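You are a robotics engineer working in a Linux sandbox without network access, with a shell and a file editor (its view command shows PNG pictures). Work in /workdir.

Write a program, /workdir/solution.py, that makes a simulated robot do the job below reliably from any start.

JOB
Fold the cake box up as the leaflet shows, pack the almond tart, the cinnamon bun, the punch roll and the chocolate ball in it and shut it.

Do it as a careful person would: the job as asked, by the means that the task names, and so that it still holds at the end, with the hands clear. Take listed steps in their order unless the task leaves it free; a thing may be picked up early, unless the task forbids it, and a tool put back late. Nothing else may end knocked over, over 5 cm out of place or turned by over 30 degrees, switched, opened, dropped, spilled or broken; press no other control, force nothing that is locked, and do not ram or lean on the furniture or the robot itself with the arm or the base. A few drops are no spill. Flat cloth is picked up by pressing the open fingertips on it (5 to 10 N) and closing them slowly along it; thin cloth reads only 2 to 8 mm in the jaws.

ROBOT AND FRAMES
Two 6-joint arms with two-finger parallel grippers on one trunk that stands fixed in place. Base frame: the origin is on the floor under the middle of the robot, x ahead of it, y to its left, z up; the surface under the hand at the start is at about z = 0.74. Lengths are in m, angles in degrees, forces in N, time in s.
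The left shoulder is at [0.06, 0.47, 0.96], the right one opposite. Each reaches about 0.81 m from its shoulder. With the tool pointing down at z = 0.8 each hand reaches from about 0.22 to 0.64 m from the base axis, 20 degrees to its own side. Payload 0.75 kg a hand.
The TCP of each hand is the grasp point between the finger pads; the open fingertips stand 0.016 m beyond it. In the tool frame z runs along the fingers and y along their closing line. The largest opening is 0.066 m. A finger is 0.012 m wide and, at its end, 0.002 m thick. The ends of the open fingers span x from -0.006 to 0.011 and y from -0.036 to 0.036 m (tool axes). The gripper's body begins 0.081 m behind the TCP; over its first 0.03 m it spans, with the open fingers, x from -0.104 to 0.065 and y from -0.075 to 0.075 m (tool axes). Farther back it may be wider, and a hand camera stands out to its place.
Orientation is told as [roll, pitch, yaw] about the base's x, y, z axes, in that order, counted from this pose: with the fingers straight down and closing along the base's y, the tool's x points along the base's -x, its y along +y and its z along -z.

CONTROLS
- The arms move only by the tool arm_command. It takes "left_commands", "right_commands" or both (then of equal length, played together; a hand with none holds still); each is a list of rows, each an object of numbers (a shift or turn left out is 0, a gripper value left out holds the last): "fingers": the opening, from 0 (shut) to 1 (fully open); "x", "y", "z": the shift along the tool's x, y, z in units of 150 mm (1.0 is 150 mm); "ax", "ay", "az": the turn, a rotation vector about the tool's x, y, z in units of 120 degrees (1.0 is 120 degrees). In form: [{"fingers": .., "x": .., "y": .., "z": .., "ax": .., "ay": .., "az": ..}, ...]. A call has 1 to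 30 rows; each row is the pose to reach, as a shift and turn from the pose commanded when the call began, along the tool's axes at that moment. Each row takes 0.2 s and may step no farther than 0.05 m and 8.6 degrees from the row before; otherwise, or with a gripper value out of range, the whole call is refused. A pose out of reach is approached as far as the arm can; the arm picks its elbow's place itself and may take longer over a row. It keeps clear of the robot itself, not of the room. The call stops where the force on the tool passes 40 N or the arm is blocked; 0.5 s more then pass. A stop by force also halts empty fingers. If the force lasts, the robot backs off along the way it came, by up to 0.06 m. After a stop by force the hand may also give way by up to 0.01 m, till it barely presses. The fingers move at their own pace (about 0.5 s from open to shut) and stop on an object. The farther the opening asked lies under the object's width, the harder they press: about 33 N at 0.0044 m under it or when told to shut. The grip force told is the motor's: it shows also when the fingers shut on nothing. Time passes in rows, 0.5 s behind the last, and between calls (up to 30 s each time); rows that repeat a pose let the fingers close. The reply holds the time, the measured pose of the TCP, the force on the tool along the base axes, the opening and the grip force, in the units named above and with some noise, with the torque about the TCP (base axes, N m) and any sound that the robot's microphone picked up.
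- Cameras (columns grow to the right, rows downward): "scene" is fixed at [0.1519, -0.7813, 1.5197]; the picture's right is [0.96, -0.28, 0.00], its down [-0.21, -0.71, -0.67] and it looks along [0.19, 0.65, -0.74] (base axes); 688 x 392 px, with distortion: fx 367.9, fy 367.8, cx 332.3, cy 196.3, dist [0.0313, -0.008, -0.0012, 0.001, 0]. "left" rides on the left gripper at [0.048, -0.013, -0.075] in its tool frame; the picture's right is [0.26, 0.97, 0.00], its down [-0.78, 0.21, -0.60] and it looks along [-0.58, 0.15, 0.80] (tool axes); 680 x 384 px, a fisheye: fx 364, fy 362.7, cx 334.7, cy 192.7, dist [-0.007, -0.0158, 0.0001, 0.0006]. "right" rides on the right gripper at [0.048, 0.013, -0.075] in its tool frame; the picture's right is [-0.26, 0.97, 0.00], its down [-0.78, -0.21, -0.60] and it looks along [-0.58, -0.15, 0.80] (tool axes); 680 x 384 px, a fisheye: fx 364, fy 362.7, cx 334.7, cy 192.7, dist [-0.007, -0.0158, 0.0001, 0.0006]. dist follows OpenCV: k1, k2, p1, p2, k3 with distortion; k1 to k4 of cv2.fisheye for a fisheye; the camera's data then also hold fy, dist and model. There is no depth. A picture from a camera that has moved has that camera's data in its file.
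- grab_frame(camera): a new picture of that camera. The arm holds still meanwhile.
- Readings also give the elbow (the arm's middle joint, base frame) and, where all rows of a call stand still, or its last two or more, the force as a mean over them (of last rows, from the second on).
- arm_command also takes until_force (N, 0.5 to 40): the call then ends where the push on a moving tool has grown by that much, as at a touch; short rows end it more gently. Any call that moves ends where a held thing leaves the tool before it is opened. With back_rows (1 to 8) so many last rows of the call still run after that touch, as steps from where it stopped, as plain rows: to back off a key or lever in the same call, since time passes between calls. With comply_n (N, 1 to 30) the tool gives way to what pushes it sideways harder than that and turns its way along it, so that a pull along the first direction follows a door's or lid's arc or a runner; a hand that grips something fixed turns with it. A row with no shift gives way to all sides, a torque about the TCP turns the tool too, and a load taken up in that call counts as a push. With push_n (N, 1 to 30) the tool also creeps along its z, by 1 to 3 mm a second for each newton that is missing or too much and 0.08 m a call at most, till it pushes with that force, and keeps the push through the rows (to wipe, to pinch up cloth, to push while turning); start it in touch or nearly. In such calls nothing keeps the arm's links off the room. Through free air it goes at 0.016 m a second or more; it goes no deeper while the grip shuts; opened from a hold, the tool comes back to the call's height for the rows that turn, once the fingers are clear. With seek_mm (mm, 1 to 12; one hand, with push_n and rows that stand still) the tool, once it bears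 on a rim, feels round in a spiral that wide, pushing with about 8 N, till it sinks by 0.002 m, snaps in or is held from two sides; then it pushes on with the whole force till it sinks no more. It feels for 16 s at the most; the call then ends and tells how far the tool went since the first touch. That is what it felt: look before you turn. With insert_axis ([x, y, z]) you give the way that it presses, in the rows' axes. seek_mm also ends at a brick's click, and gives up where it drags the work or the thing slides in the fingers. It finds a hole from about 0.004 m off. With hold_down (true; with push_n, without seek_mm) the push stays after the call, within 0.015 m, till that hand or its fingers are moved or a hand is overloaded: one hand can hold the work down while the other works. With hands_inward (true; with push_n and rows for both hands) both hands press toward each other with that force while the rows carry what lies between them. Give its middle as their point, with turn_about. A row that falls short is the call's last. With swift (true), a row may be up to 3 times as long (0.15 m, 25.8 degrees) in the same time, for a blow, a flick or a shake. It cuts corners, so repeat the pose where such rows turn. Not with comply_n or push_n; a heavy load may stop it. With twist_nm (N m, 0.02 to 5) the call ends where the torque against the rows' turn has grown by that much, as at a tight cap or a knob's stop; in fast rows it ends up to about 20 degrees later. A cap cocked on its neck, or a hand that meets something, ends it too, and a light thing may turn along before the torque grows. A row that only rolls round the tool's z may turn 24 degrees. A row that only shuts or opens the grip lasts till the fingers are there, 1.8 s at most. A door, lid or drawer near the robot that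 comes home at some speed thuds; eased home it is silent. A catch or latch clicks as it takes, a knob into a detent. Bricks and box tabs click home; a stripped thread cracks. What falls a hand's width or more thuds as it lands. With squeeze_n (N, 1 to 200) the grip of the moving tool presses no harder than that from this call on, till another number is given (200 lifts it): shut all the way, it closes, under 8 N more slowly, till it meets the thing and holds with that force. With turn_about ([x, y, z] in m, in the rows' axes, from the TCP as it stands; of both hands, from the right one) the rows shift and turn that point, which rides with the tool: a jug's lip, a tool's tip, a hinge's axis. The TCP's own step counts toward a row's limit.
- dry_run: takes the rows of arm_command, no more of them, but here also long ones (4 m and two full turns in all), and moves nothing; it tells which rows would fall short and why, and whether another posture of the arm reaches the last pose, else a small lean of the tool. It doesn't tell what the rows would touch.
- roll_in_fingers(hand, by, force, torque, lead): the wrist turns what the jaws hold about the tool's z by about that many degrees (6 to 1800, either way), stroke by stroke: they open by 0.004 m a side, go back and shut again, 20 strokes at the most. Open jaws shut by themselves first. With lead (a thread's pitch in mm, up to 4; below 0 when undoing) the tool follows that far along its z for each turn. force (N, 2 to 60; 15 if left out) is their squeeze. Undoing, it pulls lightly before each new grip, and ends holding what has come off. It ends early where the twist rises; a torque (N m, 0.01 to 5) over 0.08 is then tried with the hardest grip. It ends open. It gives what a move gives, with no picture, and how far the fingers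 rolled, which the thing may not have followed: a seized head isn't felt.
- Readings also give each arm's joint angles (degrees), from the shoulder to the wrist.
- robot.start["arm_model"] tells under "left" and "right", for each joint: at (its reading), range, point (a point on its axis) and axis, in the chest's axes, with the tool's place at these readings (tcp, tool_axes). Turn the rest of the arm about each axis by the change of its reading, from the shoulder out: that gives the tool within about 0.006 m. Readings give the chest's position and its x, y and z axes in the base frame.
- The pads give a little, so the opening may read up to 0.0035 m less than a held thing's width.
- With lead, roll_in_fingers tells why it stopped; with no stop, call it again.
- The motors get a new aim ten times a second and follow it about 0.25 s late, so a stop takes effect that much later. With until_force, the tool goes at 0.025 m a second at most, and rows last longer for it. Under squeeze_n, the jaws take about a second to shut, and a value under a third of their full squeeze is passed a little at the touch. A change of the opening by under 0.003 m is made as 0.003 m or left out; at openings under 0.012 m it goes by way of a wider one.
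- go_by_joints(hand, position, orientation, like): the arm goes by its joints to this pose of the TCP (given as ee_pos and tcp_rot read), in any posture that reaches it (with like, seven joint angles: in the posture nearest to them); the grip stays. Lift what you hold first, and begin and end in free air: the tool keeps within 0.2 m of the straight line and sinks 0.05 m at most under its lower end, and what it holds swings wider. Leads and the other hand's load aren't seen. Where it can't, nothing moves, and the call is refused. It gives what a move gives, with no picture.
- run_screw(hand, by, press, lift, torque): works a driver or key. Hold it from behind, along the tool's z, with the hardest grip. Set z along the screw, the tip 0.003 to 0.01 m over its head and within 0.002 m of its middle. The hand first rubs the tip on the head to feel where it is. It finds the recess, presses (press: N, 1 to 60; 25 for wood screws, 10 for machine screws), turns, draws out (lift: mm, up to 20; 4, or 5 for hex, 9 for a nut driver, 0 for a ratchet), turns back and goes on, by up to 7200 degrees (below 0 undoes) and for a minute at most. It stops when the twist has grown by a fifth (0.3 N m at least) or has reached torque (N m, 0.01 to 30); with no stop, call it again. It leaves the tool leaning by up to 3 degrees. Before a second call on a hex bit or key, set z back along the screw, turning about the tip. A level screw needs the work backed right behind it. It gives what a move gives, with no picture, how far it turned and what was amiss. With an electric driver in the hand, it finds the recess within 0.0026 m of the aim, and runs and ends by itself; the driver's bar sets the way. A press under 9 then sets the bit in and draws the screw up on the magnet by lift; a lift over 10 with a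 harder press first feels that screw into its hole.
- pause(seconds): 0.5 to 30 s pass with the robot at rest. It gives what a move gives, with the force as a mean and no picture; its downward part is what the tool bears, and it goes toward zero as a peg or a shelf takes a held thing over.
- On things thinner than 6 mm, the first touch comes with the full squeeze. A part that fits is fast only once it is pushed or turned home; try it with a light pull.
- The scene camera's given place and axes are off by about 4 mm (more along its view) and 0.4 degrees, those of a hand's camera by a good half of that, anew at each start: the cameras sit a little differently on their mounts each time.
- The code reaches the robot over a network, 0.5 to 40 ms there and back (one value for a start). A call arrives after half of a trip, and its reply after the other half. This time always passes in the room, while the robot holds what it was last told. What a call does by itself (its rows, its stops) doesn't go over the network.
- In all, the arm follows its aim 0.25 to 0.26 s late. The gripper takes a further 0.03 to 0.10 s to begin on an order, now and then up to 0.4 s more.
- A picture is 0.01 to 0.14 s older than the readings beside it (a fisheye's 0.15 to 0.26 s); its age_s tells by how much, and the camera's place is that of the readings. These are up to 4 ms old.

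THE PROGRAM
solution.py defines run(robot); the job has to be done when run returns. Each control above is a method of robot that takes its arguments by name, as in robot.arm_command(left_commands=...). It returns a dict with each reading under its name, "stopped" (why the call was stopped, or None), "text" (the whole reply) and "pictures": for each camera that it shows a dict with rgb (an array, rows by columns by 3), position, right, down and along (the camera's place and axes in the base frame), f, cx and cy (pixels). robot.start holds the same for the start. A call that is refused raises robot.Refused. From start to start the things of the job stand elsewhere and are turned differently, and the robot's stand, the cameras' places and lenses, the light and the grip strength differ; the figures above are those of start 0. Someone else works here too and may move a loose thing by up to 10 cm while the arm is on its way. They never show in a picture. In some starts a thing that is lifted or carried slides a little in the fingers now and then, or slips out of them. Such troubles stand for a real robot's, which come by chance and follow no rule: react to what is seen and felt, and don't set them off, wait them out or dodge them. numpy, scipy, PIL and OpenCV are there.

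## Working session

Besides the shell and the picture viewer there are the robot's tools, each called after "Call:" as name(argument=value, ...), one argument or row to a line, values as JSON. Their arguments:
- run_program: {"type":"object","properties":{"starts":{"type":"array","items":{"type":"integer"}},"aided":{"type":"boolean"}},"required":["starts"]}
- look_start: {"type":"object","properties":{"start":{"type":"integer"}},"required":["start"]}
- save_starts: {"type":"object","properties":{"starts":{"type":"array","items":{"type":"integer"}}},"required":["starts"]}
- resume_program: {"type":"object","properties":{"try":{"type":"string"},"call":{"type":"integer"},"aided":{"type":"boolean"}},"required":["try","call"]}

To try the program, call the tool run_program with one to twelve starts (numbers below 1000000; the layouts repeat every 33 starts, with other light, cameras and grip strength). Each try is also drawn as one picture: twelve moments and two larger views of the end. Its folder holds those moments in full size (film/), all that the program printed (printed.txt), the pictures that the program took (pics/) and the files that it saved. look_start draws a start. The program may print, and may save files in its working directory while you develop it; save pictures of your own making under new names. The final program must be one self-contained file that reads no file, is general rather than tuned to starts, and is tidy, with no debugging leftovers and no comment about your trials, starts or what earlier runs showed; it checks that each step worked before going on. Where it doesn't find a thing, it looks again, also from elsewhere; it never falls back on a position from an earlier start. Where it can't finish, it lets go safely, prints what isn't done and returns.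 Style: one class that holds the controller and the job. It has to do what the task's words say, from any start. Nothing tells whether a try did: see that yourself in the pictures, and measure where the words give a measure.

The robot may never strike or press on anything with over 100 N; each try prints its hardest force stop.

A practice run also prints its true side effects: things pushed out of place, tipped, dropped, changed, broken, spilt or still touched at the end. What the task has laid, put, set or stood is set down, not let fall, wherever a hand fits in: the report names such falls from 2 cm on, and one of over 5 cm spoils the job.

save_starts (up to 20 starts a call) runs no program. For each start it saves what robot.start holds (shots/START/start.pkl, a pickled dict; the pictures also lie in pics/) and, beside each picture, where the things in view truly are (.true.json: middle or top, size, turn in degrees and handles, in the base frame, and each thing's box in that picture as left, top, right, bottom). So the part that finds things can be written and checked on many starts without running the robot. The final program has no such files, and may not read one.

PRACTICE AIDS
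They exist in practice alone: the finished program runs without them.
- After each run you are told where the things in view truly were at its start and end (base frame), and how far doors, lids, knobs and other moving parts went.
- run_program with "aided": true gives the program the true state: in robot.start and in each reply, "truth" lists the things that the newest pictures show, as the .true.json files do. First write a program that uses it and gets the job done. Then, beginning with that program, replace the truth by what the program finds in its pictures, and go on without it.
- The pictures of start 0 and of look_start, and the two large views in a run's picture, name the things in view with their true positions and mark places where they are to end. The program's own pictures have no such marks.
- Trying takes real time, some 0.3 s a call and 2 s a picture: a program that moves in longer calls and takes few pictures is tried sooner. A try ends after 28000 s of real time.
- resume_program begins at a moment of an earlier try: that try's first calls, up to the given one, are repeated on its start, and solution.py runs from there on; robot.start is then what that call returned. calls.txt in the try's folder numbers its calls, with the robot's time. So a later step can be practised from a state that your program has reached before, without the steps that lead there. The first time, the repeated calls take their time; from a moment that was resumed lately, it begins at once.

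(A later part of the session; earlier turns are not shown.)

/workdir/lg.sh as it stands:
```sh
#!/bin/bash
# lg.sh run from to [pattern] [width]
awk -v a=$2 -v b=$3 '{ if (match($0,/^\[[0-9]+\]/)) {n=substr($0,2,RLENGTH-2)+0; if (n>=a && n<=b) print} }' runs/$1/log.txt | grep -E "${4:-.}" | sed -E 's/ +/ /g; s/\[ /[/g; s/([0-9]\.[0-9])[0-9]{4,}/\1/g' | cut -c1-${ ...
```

```bash
cd /workdir && f() { ./lg.sh $1 $2 $3 . 400 | sed -E 's/(front|top|inner|side[+-]|ear[+-]) [0-9]+ ?//g' | cut -c1-200; }; f 078_start13 1008 1045; echo; f 078_start14 1084 1120; echo; f 078_start15 1109 1160; echo; f 078_start18 1114 1150
```

```text
[1011] see right 0.99 box [353. 10.6 180.7] err [4.3 2.8 0.6] {} 
[1013] forked: tips [-6.9 232.6 78.2] [-7.7 286.4 40.4] op 65.7 g 0.0 F [5. 1. 3.] | box [348.7 8. 180.1] 0 back 21 flap 48 heel+ 92 heel- 92 wing+ 87 wing- 88
[1014] upright: tips [-4.7 30.3 198.9] [-5.5 96.3 199.1] op 66.0 g 0.3 F [7. 10. -2.] | box [348.8 8.1 180. ] 0 back 82 lid 6 flap 48 heel+ 92 heel- 92 wing+ 87 wing- 88
[1015] 45: tips [-3.9 -63.6 205.5] [-4.4 -17.1 159. ] op 65.7 g 0.5 F [-1. -1. 3.] | box [349.3 9.5 180.3] 0 lid 44 flap 48 wing+ 87 wing- 88
[1016] 66: tips [-3.4 -0.9 101. ] [-3.5 10.3 89.8] op 15.8 g 0.0 F [-1. -3. 5.] | box [349.4 10.4 180.3] 0 back 90 lid 65 flap 48 heel+ 92 heel- 92 wing+ 87 wing- 88
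[1018] taken: tips [-1.9 -113. 94.3] [-2.3 -48.4 107.9] op 66.0 g 0.1 F [-1. 1. 3.] | box [349.4 10.1 180.3] 0 back 90 lid 68 flap 48 wing+ 87 wing- 88
[1022] backed: tips [-3.9 88.1 36.8] [-4. 99.3 25.6] op 15.8 g 0.1 F [-5. -4. -4.] | box [349.4 10.1 180.3] 0 back 90 lid 68 flap 48 heel+ 92 heel- 92
[1023] tucking: tips [-2.6 -102.7 92. ] [-2.7 -43.5 109.1] op 61.7 g 30.6 F [-0. -3. 8.] | box [352.4 7.9 180.3] 1 back 86 lid 73 flap 56 heel+ 89 heel- 89
[1024] tucking: tips [-2.4 -94.9 97.5] [-2.7 -39.6 117.2] op 58.7 g 27.7 F [-2. -0. 8.] | box [353. 6.2 180. ] 3 back 86 lid 71 flap 67 heel+ 89 heel- 89
[1025] tucking: tips [-2.3 -96.3 92.6] [-2.3 -40.7 112.8] op 59.1 g 29.9 F [7. -10. 11.] | box [355. 1. 180.] 11 back 87 lid 79 flap 65 heel+ 89 heel- 89
[1026] tucking: tips [-2.6 -96.8 93.6] [-2.7 -40.2 112.5] op 59.7 g 30.8 F [5. -12. 10.] | box [356.6 -3.5 180.4] 17 back 87 lid 85 flap 64 heel+ 89 heel- 89
[1030] tucked: tips [-2.4 -102.8 85.3] [-2.7 -43.9 103.5] op 61.7 g 33.0 F [0. -21. 22.] | box [356.3 -4.4 181.5] 16 back 87 lid 88 flap 56 heel+ 89 heel- 89
[1031] entered: tips [-2.3 -102. 74.1] [-2.6 -46.4 97.6] op 60.4 g 33.1 F [2. -8. 14.] | box [358.3 -2.1 180.5] 12 back 87 lid 87 flap 61 heel+ 89 heel- 89
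[1032] freed: tips [-2.3 -117.8 65.3] [-2.7 -53.8 81.2] op 66.0 g 0.4 F [6. -8. 2.] | box [354.5 2. 181. ] 0 back 87 lid 82 flap 36 heel+ 89 heel- 89
[1033] home 87: tips [-2.1 -124.6 60.4] [-2.4 -58.8 65.7] op 66.0 g 0.1 F [5. -8. 2.] | box [354.4 2. 181. ] 0 back 88 lid 89 flap 11 heel+ 89 heel- 90
[1034] home 90: tips [-2.6 -125.5 52.8] [-1.8 -59.7 58. ] op 66.0 g 0.0 F [-3. -2. 7.] | box [353.7 2.1 181.6] 0 back 88 lid 91 flap 6 heel+ 90 heel- 90
[1038] off: tips [-0.8 114.7 98.8] [1.3 125.7 87.8] op 15.8 g 0.1 F [-7. -3. -5.] | box [336. -5.5 190. ] 0 back 84 lid 59 flap 25 heel+ 89 heel- 89 wing+ 88 wing- 88
[1043] see right 0.53 box [350. 5.5 181.7] err [13.9 11.2 -8.2] {'back': (85, -99), 'lid': (66, 62), 'flap': (80, 26)} [-102.0, -12.0, -126.0, -143.6, -157.2, -206.8]

[1087] see right 0.91 box [356.3 11.5 180.4] err [-2.5 1.6 0.4] {'inner': (90, 94)} 
[1089] forked: tips [0.7 233.2 78.7] [0.3 287.2 40.7] op 66.0 g 0.0 F [4. 2. 3.] | box [358.7 10.1 180.1] 0 back 21 flap 46 heel+ 93 heel- 92 wing+ 86 wing- 87
[1090] upright: tips [1. 33.3 198.9] [0.9 99.3 198.9] op 66.0 g 0.6 F [7. 10. -2.] | box [358.8 10.1 180. ] 0 back 82 lid 6 flap 46 heel+ 93 heel- 92 wing+ 86 wing- 87
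[1091] 45: tips [2.6 -63.8 205.3] [2. -17.1 158.6] op 66.0 g 0.1 F [-0. 0. 3.] | box [358.8 10.1 179.9] 0 lid 44 flap 46 wing+ 87 wing- 87
[1092] 66: tips [2.9 -1.8 99.7] [2.8 9.5 88.4] op 16.0 g 0.0 F [0. -1. 3.] | box [358.9 10.3 180.1] 0 back 90 lid 66 flap 46 heel+ 93 heel- 92 wing+ 88 wing- 88
[1094] taken: tips [4. -113.6 93.2] [3.5 -49.1 107.2] op 66.0 g 0.5 F [-2. 1. 3.] | box [359. 10.3 180. ] 0 back 90 lid 68 flap 47 wing+ 88 wing- 88
[1096] backed: tips [1.6 87.8 38.2] [1.6 99.2 26.7] op 16.2 g 0.1 F [5. 4. 3.] | box [359. 10.2 180. ] 0 back 90 lid 68 flap 47 heel+ 93 heel- 92
[1097] tucking: tips [3.1 -104.6 95.6] [2.7 -44.7 109.7] op 61.5 g 29.2 F [7. -14. 8.] | box [361.4 10.2 179.7] 1 back 86 lid 72 flap 51 heel+ 89 heel- 89
[1098] tucking: tips [2.4 -97. 99.9] [2.2 -41. 117.8] op 58.8 g 29.0 F [-2. -2. 9.] | box [363.6 8.2 179.7] 3 back 86 lid 71 flap 62 heel+ 89 heel- 89
[1099] tucking: tips [3.4 -99.8 90.4] [2.5 -43.7 109.5] op 59.3 g 29.4 F [2. -7. 11.] | box [366. 4.8 179.3] 9 back 87 lid 79 flap 60 heel+ 90 heel- 89
[1100] tucking: tips [3.6 -99.4 92.2] [2.6 -43. 110.3] op 59.3 g 28.7 F [6. -15. 8.] | box [368.4 0.5 179.6] 15 back 87 lid 84 flap 60 heel+ 90 heel- 89
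[1103] STOP stopped in row 1 (left hand): the held thing left the tool; the commanded pose is now the measured one: tips [9.5 -84.8 74.3] [10.4 -46.5 84.8] op 39.8 g 2.0 F [3. -4. 0.] | box [362.5 5.7
[1105] tucked: tips [8.7 -82.2 80.1] [10.7 -43.2 91.8] op 40.8 g 4.8 F [-1. -11. -3.] | box [363. 3.6 183.3] 2 back 87 lid 81 flap 79 heel+ 90 heel- 89
[1106] entered: tips [8. -86.7 67.7] [8.9 -50.2 82.5] op 39.4 g 0.9 F [-1. -0. 4.] | box [367.1 3.5 181.9] 0 back 87 lid 83 flap 72 heel+ 90 heel- 89
[1107] freed: tips [7.6 -114.4 63.1] [9. -50.4 79.3] op 66.0 g 0.0 F [5. -8. 2.] | box [367.1 3.4 181.9] 0 back 87 lid 83 flap 47 heel+ 90 heel- 89
[1108] home 87: tips [7.7 -121.1 59. ] [8.8 -55.4 64.8] op 66.0 g 0.1 F [5. -8. 1.] | box [367.1 3.5 181.9] 0 back 88 lid 89 flap 46 heel+ 90 heel- 89
[1109] home 90: tips [7.6 -120.1 53.1] [9.6 -54.8 59.1] op 65.6 g 0.2 F [-1. 0. 7.] | box [367.1 3.4 181.9] 0 back 88 lid 91 flap 19 heel+ 90 heel- 90
[1113] off: tips [2.3 115.3 101.8] [4.5 126.6 90.4] op 16.2 g 0.0 F [-6. -3. -5.] | box [359.8 -14.2 188.8] 0 back 83 lid 56 flap 36 heel+ 89 heel- 89 wing+ 88 wing- 87
[1118] see right 0.50 box [370.8 2.7 178.1] err [10.9 17. -10.5] {'inner': (90, 94), 'back': (81, -99), 'lid': (70, 62), 'flap': (72, 36), 'heel+': (93, 89), 'wing+': (84, 88)} [-126.0, 12.3, -148.8, 

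[1112] see right 0.98 box [353.9 13.5 180.8] err [-4.5 1.3 0.2] {} 
[1114] forked: tips [3.6 233.7 79. ] [3.3 288.1 41.4] op 66.1 g 0.0 F [4. 2. 3.] | box [358.3 12.4 180.6] 0 back 21 flap 48 heel+ 92 heel- 92 wing+ 85 wing- 87
[1115] upright: tips [3.2 28.7 199.7] [3. 94.8 200.1] op 66.1 g 0.1 F [5. 10. -2.] | box [358.4 12.4 180.3] 0 back 83 lid 6 flap 48 heel+ 92 heel- 92 wing+ 85 wing- 87
[1116] 45: tips [3.7 -40.8 208.4] [3.7 5.6 161.7] op 65.8 g 0.1 F [1. 0. 6.] | box [359.7 35. 181.1] 0 back 90 lid 36 flap 48 wing+ 84 wing- 87
[1117] STOP stopped in row 14 (right hand): the force on the tool passed its limit at 42 N (the readings are from after the stop); the commanded pose is now the m: tips [4.8 -13.4 189.7] [3.6 11.7 156
[1120] off: tips [5.5 26.3 241.8] [4.7 52.2 208.3] op 42.3 g 0.0 F [-6. -6. -2.] | box [360.5 48.4 180.9] 0 back 80 lid 26 flap 49 heel+ 93 heel- 92 wing+ 80 wing- 87
[1125] see right 0.20 box [359. 20. 181.9] err [6. -24.9 -2.8] {'back': (87, 78), 'lid': (68, 33), 'flap': (74, 56), 'wing+': (84, 80)} [-110.0, -108.0, -120.4, -121.1, -126.4, -149.2]
[1128] see right 0.00 box [353.9 13.5 180.8] err [47.8 -52. -44.2] {'back': (50, 62), 'lid': (45, 25), 'flap': (55, 55), 'wing+': (84, 76)} [-156.0, -160.0, -54.0, -6.0, -185.2, -179.2]
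[1128] seek 0.0 [223.9 -50.5 222.8]
[1131] see right 0.01 box [364.6 11. 180.3] err [-62.6 -174.1 38.2] {'back': (87, 50), 'lid': (74, 20), 'flap': (80, 39), 'heel+': (91, 88), 'wing+': (84, 77)} [-178.0, -161.6, -180.0, -181.2, -218.0,
[1131] seek 0.0 [481.9 -92.5 153.8]
[1134] see right 0.12 box [344.6 47.1 178.7] err [-82.5 -137.8 36.5] {'back': (85, 35), 'lid': (71, 14), 'flap': (80, 42), 'heel+': (91, 88), 'wing+': (84, 77)} [-130.0, -104.0, -226.8, -187.2, -122.8
[1134] seek 0.1 [379.9 141.5 138.8]
[1137] see right 0.31 box [351.8 -46.9 209.4] err [-75.2 -231.9 67.2] {'back': (78, 35), 'lid': (80, 14), 'flap': (91, 42), 'heel+': (91, 88), 'wing+': (84, 77)} [-48.3, -84.0, -124.4, -122.8, -214.8,
[1137] seek 0.1 [439.9 141.5 156.8]
[1137] see right 0.83 box [426.3 190.4 142.1] err [-0.8 5.4 -0.2] {'back': (90, 35), 'lid': (90, 14), 'flap': (90, 42), 'wing+': (84, 77)} [28.0, 26.0, -77.9, -169.6, -188.8, -156.4]

[1117] see right 0.93 box [353.7 13.9 180.9] err [-10.6 -0.3 0.6] {'inner': (90, 94)} 
[1119] forked: tips [10.3 236.3 76.1] [9.9 290.4 38.4] op 66.0 g 0.0 F [6. 2. 3.] | box [364.3 14.4 180.3] 0 back 20 flap 47 heel+ 92 heel- 91 wing+ 86 wing- 85
[1120] upright: tips [8.4 36.9 198.9] [7.9 102.9 199.1] op 66.0 g 0.0 F [6. 11. -3.] | box [364.4 14.3 180.3] 0 back 81 lid 6 flap 47 heel+ 92 heel- 91 wing+ 86 wing- 85
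[1121] 45: tips [10. -61.2 205.1] [9.5 -14.4 158.6] op 66.0 g 0.0 F [-1. -1. 4.] | box [364.9 15.9 180.6] 0 lid 44 flap 47 wing+ 87 wing- 86
[1122] 66: tips [12.1 0.6 101.5] [12. 11.8 90.3] op 15.8 g 0.1 F [-1. -2. 4.] | box [364.8 16.4 180.6] 0 back 90 lid 64 flap 47 heel+ 92 heel- 91 wing+ 88 wing- 88
[1124] taken: tips [12. -110.3 93.8] [11.9 -45.8 107.7] op 66.0 g 0.0 F [-0. 2. 4.] | box [365. 16.6 180.7] 0 back 90 lid 68 flap 48 wing+ 88 wing- 88
[1128] backed: tips [11.9 92.5 35.8] [12.1 103.7 24.7] op 15.8 g 0.1 F [-3. -1. 2.] | box [365. 16.5 180.7] 0 back 90 lid 68 flap 48 heel+ 92 heel- 91
[1129] tucking: tips [11.3 -91.3 88.7] [10.9 -44.9 101.9] op 48.2 g 0.1 F [-2. 2. 4.] | box [365. 16.2 180.7] 0 back 86 lid 75 flap 60 heel+ 90 heel- 90
[1130] tucking: tips [10.3 -84.9 87.4] [10.1 -41.8 101.9] op 45.5 g 0.4 F [-5. 6. -1.] | box [365. 16.1 180.7] 0 back 86 lid 75 flap 71 heel+ 89 heel- 89
[1131] tucking: tips [10.2 -78.6 85.9] [9.8 -38.7 99.7] op 42.2 g 0.3 F [6. -8. 2.] | box [365.4 15.7 180.3] 0 back 86 lid 75 flap 83 heel+ 89 heel- 89
[1132] tucking: tips [10. -75.8 86.8] [9. -38. 98.4] op 39.6 g 1.6 F [7. -9. 2.] | box [366. 15. 180.] 0 back 86 lid 76 flap 87 heel+ 89 heel- 89
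[1136] tucked: tips [10. -72. 86.2] [10.6 -34.2 97.7] op 39.6 g 0.1 F [6. -8. 1.] | box [363.6 15.1 181.6] 0 back 86 lid 75 flap 98 heel+ 89 heel- 89
[1137] entered: tips [8.8 -77.1 75.9] [8.9 -40. 91.7] op 40.3 g 4.1 F [2. -4. 13.] | box [365.4 14. 181. ] 0 back 87 lid 78 flap 91 heel+ 89 heel- 89
[1138] freed: tips [11.8 -107.1 63.5] [11.8 -43.2 79.8] op 66.0 g 0.1 F [5. -8. 2.] | box [365.4 14.1 181. ] 0 back 90 lid 79 flap 55 heel+ 90 heel- 90
[1139] home 87: tips [11.6 -114.3 59.6] [11.9 -48.5 65. ] op 66.0 g 0.0 F [5. -6. 1.] | box [365.4 14.1 181. ] 0 back 90 lid 86 flap 53 heel+ 90 heel- 90
[1140] home 90: tips [11.5 -112.7 54.6] [11.9 -47. 60.6] op 66.0 g 0.1 F [-2. 1. 5.] | box [365.4 14. 181. ] 0 back 90 lid 88 flap 31 heel+ 90 heel- 90
[1143] off: tips [11.9 129.3 98.2] [12.4 140.6 87.1] op 15.8 g 0.2 F [-6. -5. -5.] | box [365.3 15.4 181.1] 0 back 84 lid 60 flap 43 heel+ 90 heel- 90 wing+ 88 wing- 88
[1148] see right 0.78 box [357.3 16.4 181.3] err [-8. 0.9 0.3] {'inner': (90, 94), 'back': (83, 84), 'lid': (61, 60), 'flap': (79, 43)} [2.0, 102.0, -23.6, -171.2, -128.8, -174.7]
```

```bash
cd /workdir && for d in runs/078_* runs/077_*; do echo -n "$(basename $d) "; grep -E '\] flat ' $d/log.txt | tail -n +3 | sed -E 's/.*flat ([0-9]+): tips \[ *([-0-9.]+) +([-0-9.]+) +([-0-9.]+) *\] \[ *([-0-9.]+) +([-0-9.]+) +([-0-9.]+) *\].* F \[ *[-0-9.]+ +[-0-9.]+ +([-0-9.]+)\].* (wing[+-] [0-9]+).*/p\1 (\2,\4) (\5,\7) F\8 \9 |/' | tr '\n' ' '; for w in 'wing+' 'wing-'; do grep -F "'$w': (" $d/log.txt | grep 'see right' | grep -E '\[[-0-9.e]+, [-0-9.e]+, [-0-9.e]+\]$' | grep -oE "'wing[+-]': \([0-9]+, [0-9]+\)" | grep -F "$w" | head -2 | tr '\n' ' '; done; echo; done
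```

```text
078_start11 [332] flat 26: tips [-39.1   0.8  12.4] [-61.3   0.2  16.4] op 22.6 g 0.4 F [-1. -0. 17.] | box [ 348.8 -202.   177.9] 0 side+ 82 side- 154 ear+ -11 ear- -28 heel+ -11 heel- -28 [351] flat 27: tips [-37.8   2.2  10.9] [-61.    1.8  15.1] op 23.6 g 2.1 F [ 1.  1. 17.] | box [ 349.2 -203.2  178.8] 0 side+ 82 side- 156 ear+ -10 ear- -36 heel+ -11 heel- -36 [731] flat -3: tips [ 54.1 240.1   6.9] [ 31.3 240.5   2.8] op 23.2 g 0.4 F [2. 1. 3.] | box [ 394.6 -110.6  181.7] 0 flap 45 side+ 90 side- 89 ear+ 90 heel+ 93 heel- 93 wing+ 168 p12 (-38.3,3.3) (-61.5,7.3) F6. wing- 169 | 'wing+': (86, 85) 'wing-': (88, 87) 
078_start12 [410] flat 26: tips [-29.7  -2.6  10.4] [-52.3  -2.9  14.5] op 23.0 g 1.1 F [ 1.  1. 18.] | box [ 363.4 -206.9  179. ] 0 side+ 82 side- 157 ear+ -9 ear- -38 heel+ -9 heel- -39 p12 (62.4,7.7) (39.7,3.2) F11. wing+ 167 | p12 (-29.6,3.6) (-53.2,7.7) F10. wing- 169 | 'wing+': (86, 86) 'wing-': (89, 87) 
078_start13 p12 (49.8,8.5) (26.8,4.) F13. wing+ 167 | p12 (-41.1,4.3) (-64.5,8.4) F7. wing- 168 | 'wing+': (87, 87) 'wing-': (88, 87) 
078_start14 [370] flat 26: tips [-33.2  -3.7  10.3] [-56.4  -3.9  14.5] op 23.5 g 0.7 F [ 1.  1. 19.] | box [ 363.4 -208.2  179. ] 0 side+ 82 side- 156 ear+ -12 ear- -37 heel+ -13 heel- -37 p12 (57.3,8.) (34.1,3.5) F15. wing+ 167 | p12 (-39.5,4.3) (-63.2,8.4) F6. wing- 163 | 'wing+': (85, 86) 'wing-': (88, 87) 
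078_start15 [785] flat -3: tips [ 63.9 238.4   8. ] [ 38.6 238.6   3. ] op 25.8 g 0.0 F [5. 2. 4.] | box [ 401.2 -114.8  181.3] 0 flap 48 side+ 91 side- 89 ear+ 90 heel+ 92 heel- 92 wing+ 165 p3 (-29.1,3.3) (-54.7,7.8) F4. wing- 167 | 'wing+': (85, 85) 'wing-': (88, 87) 
078_start16 p12 (66.2,8.) (42.1,3.2) F16. wing+ 165 | p12 (-45.9,5.7) (-69.8,10.1) F9. wing- 124 | p12 (-28.3,3.2) (-52.4,7.5) F8. wing- 168 | 'wing+': (85, 85) 'wing-': (73, 72) 'wing-': (89, 88) 
078_start17 [722] flat -2: tips [ 54.  240.1   7.6] [ 30.7 240.1   3.2] op 23.8 g 0.1 F [1. 1. 7.] | box [ 396.4 -114.8  181.4] 0 flap 50 side+ 90 side- 89 ear+ 90 heel+ 92 heel- 94 wing+ 168 p12 (-35.8,3.7) (-59.4,7.9) F9. wing- 169 | 'wing+': (87, 86) 'wing-': (89, 88) 
078_start18 p12 (65.9,7.7) (42.3,3.1) F14. wing+ 167 | p12 (-34.1,3.9) (-58.5,8.2) F8. wing- 160 | 'wing+': (86, 86) 'wing-': (87, 86) 
078_start19 p12 (57.1,8.3) (33.5,3.6) F16. wing+ 166 | p12 (-33.2,3.6) (-56.8,7.6) F4. wing- 169 | 'wing+': (86, 86) 'wing-': (89, 88) 
078_start20 [404] flat 27: tips [-38.1  -2.6  12.4] [-60.1  -3.1  16.5] op 22.4 g 0.8 F [-0.  0. 20.] | box [ 352.4 -213.9  179. ] 0 side+ 84 side- 155 ear+ -17 ear- -30 heel+ -18 heel- -30 p12 (54.3,8.) (30.7,3.4) F14. wing+ 167 | p12 (-38.3,3.8) (-61.4,7.8) F5. wing- 169 | 'wing+': (87, 86) 'wing-': (88, 88) 
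078_start7 p12 (59.5,8.4) (36.7,3.9) F15. wing+ 167 | p12 (-31.5,3.7) (-55.,7.9) F7. wing- 169 | 'wing+': (86, 86) 'wing-': (88, 87) 
078_start8 p12 (60.2,7.9) (36.6,3.3) F13. wing+ 166 | p12 (-39.4,4.4) (-62.7,8.5) F6. wing- 161 | 'wing+': (85, 86) 'wing-': (88, 86) 
077_start0 [287] flat 24: tips [51.1  1.2 11.2] [26.9  1.2  6.8] op 24.6 g 3.2 F [ 1. -0. 20.] | box [ 408.  -177.6  165.5] 0 side+ 161 ear+ -53 heel+ -53 [385] flat 27: tips [-35.3  -0.1  12. ] [-57.9  -0.5  16.2] op 22.9 g 1.7 F [-1.  0. 18.] | box [ 359.6 -203.   178.5] 0 side+ 84 side- 155 ear+ -27 ear- -31 heel+ -28 heel- -31 p12 (56.1,7.7) (32.7,3.1) F12. wing+ 167 | p12 (-39.5,3.7) (-62.9,7.9) F5. wing- 167 | 
077_start1 [372] flat 27: tips [-31.3   6.2  12.1] [-53.7   5.9  16.2] op 22.8 g 2.5 F [ 0.  2. 16.] | box [ 365.4 -199.4  179. ] 0 side+ 82 side- 154 ear+ -13 ear- -29 heel+ -13 heel- -29 [784] flat -3: tips [ 59.5 243.4   7. ] [ 36.4 243.8   2.6] op 23.5 g 0.0 F [1. 1. 7.] | box [408.7 -95.  182.6] 0 flap 48 side+ 90 side- 89 ear+ 90 heel+ 93 heel- 93 wing+ 168 p7 (-34.8,3.6) (-57.8,7.6) F4. wing- 169 | 
077_start4 [313] flat 21: tips [58.8 -0.5 12.5] [34.9 -0.2  8. ] op 24.3 g 3.9 F [ 2.  3. 20.] | box [ 418.4 -189.   187.6] 0 side+ 159 ear+ -45 heel+ -45 [413] flat 27: tips [-29.3  -3.2  12.2] [-51.5  -3.6  16.2] op 22.6 g 2.3 F [-1.  1. 18.] | box [ 364.4 -205.   178.5] 0 side+ 82 side- 154 ear+ -21 ear- -28 heel+ -22 heel- -28 p12 (63.7,8.7) (38.5,3.8) F15. wing+ 164 | p7 (-33.,3.4) (-56.1,7.4) F4. wing- 168 | 
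077_start5 [422] flat 27: tips [-30.6   0.5  12.6] [-53.   -0.1  16.7] op 22.8 g 1.8 F [ 2.  2. 19.] | box [ 352.4 -206.7  179. ] 0 side+ 83 side- 155 ear+ -13 ear- -31 heel+ -13 heel- -32 p12 (59.2,7.5) (36.2,3.2) F14. wing+ 168 | p12 (-33.5,3.5) (-56.8,7.4) F8. wing- 170 | 
077_start6 [250] flat 24: tips [59.9  4.6 11.4] [36.3  4.3  7.1] op 24.0 g 2.5 F [ 5.  3. 21.] | box [ 397.6 -174.4  187.1] 0 side+ 159 ear+ -45 heel+ -46 [349] flat 25: tips [-30.4   4.7  11.7] [-52.5   4.3  15.6] op 22.4 g 2.2 F [ 1.  0. 16.] | box [ 364.1 -208.   178.5] 0 side+ 83 side- 152 ear- -25 heel+ -22 heel- -25 [731] flat -3: tips [ 63.8 243.3   6.7] [ 40.4 243.3   2.1] op 23.8 g 0.2 F [ 1. -1.  7.] | box [ 403.7 -108.9  180.9] 0 flap 46 side+ 90 side- 89 ear+ 90 heel+ 91 heel- 92 wing+ 168 p12 (66.8,6.7) (42.4,2.) F15. wing+ 165 | p12 (-28.3,3.5) (-51.9,7.7) F4. wing- 168 | 
077_start9 [253] flat 21: tips [50.2  5.9 11.7] [25.8  6.3  7.2] op 24.8 g 2.9 F [-1.  2. 19.] | box [ 391.1 -163.   209.4] 0 side+ 162 ear+ -56 heel+ -57 [355] flat 27: tips [-39.2   0.1  12.7] [-61.6  -0.2  16.7] op 22.8 g 1.7 F [ 2.  2. 18.] | box [ 353.2 -204.   179.3] 0 side+ 84 side- 155 ear+ -28 ear- -29 heel+ -29 heel- -30 p12 (51.,8.2) (28.2,3.7) F14. wing+ 168 | p12 (-38.2,4.) (-61.3,8.) F5. wing- 170 | 
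```

```bash
cd /workdir && ls runs/078_start15 | head -5; ls runs/078_start15/film; grep -n "checkpoint" runs/078_start15/log.txt runs/078_start11/log.txt runs/078_start18/log.txt | cut -c1-100; ./lg.sh 078_start15 700 800 'slack|lagged|flat|again|bent|pinched' 330 | sed -E 's/(front|top|inner|side[+-]|ear[+-]|heel[+-]) [0-9]+ ?//g'
```

```text
calls.txt
film
film.png
fit_0001.jpg
fit_0005.jpg
00_0s.png
01_42s.png
02_90s.png
03_146s.png
04_227s.png
05_348s.png
06_535s.png
07_660s.png
08_815s.png
09_1005s.png
10_1240s.png
11_1451s.png
runs/078_start15/log.txt:54:checkpoint prepare 195 t 158.7
runs/078_start15/log.txt:132:checkpoint fold_sides 408 t 458.5
runs/078_start15/log.txt:145:checkpoint fold_front_ears 447 t 524.0
runs/078_start15/log.txt:200:checkpoint fold_front_walls 595 t 741.8
runs/078_start15/log.txt:212:checkpoint fold_back_ears 630 t 804.3
runs/078_start15/log.txt:315:checkpoint fold_lid_flaps 914 t 1206.0
runs/078_start15/log.txt:325:checkpoint fold_back_wall 947 t 1257.5
runs/078_start15/log.txt:366:checkpoint pack_pastries 1108 t 1394.6
runs/078_start15/log.txt:384:checkpoint shut_box 1137 t 1446.7
runs/078_start11/log.txt:38:checkpoint prepare 132 t 120.7
runs/078_start11/log.txt:124:checkpoint fold_sides 359 t 440.1
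runs/078_start11/log.txt:134:checkpoint fold_front_ears 389 t 494.2
runs/078_start11/log.txt:188:checkpoint fold_front_walls 535 t 705.8
runs/078_start11/log.txt:200:checkpoint fold_back_ears 571 t 770.3
runs/078_start11/log.txt:307:checkpoint fold_lid_flaps 863 t 1184.8
runs/078_start11/log.txt:317:checkpoint fold_back_wall 896 t 1236.5
runs/078_start11/log.txt:358:checkpoint pack_pastries 1058 t 1376.3
runs/078_start18/log.txt:38:checkpoint prepare 153 t 125.5
runs/078_start18/log.txt:119:checkpoint fold_sides 371 t 430.8
runs/078_start18/log.txt:132:checkpoint fold_front_ears 412 t 496.2
runs/078_start18/log.txt:184:checkpoint fold_front_walls 561 t 712.2
runs/078_start18/log.txt:196:checkpoint fold_back_ears 597 t 775.6
runs/078_start18/log.txt:310:checkpoint fold_lid_flaps 909 t 1215.2
runs/078_start18/log.txt:320:checkpoint fold_back_wall 942 t 1265.9
runs/078_start18/log.txt:362:checkpoint pack_pastries 1113 t 1402.8
[778] pinched: tips [90.7 237.7 28.9] [89.6 237.7 29.2] op 1.1 g 19.6 F [-0. -0. -0.] | box [399.3 -114.8 180.7] 0 flap 48 wing+ 76
[779] bent: tips [64.2 237.5 22.3] [63.4 237.5 21.6] op 1.1 g 19.7 F [5. 1. 5.] | box [401.2 -114.8 181.3] 0 flap 48 wing+ 134
[780] slack: tips [64.1 238. 17.6] [57. 238.1 12.2] op 9.0 g 1.0 F [-5. -1. -1.] | box [401.2 -114.8 181.3] 0 flap 48 wing+ 143
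[781] lagged: tips [62.8 238.4 9. ] [39.8 238.6 4.2] op 23.5 g 0.5 F [-5. -1. -0.] | box [401.2 -114.8 181.3] 0 flap 48 wing+ 163
[785] flat -3: tips [63.9 238.4 8. ] [38.6 238.6 3. ] op 25.8 g 0.0 F [5. 2. 4.] | box [401.2 -114.8 181.3] 0 flap 48 wing+ 165
[787] again: tips [75.5 237.6 22.1] [74.6 237.6 21.4] op 1.1 g 19.8 F [6. 0. 3.] | box [408.6 -112.7 181.9] 3 flap 48 wing+ 128
[798] pinched: tips [-80.2 0.3 34.6] [-81.3 0.3 34.5] op 1.1 g 19.5 F [-3. -2. 1.] | box [401.6 -115.8 179.7] 0 
```

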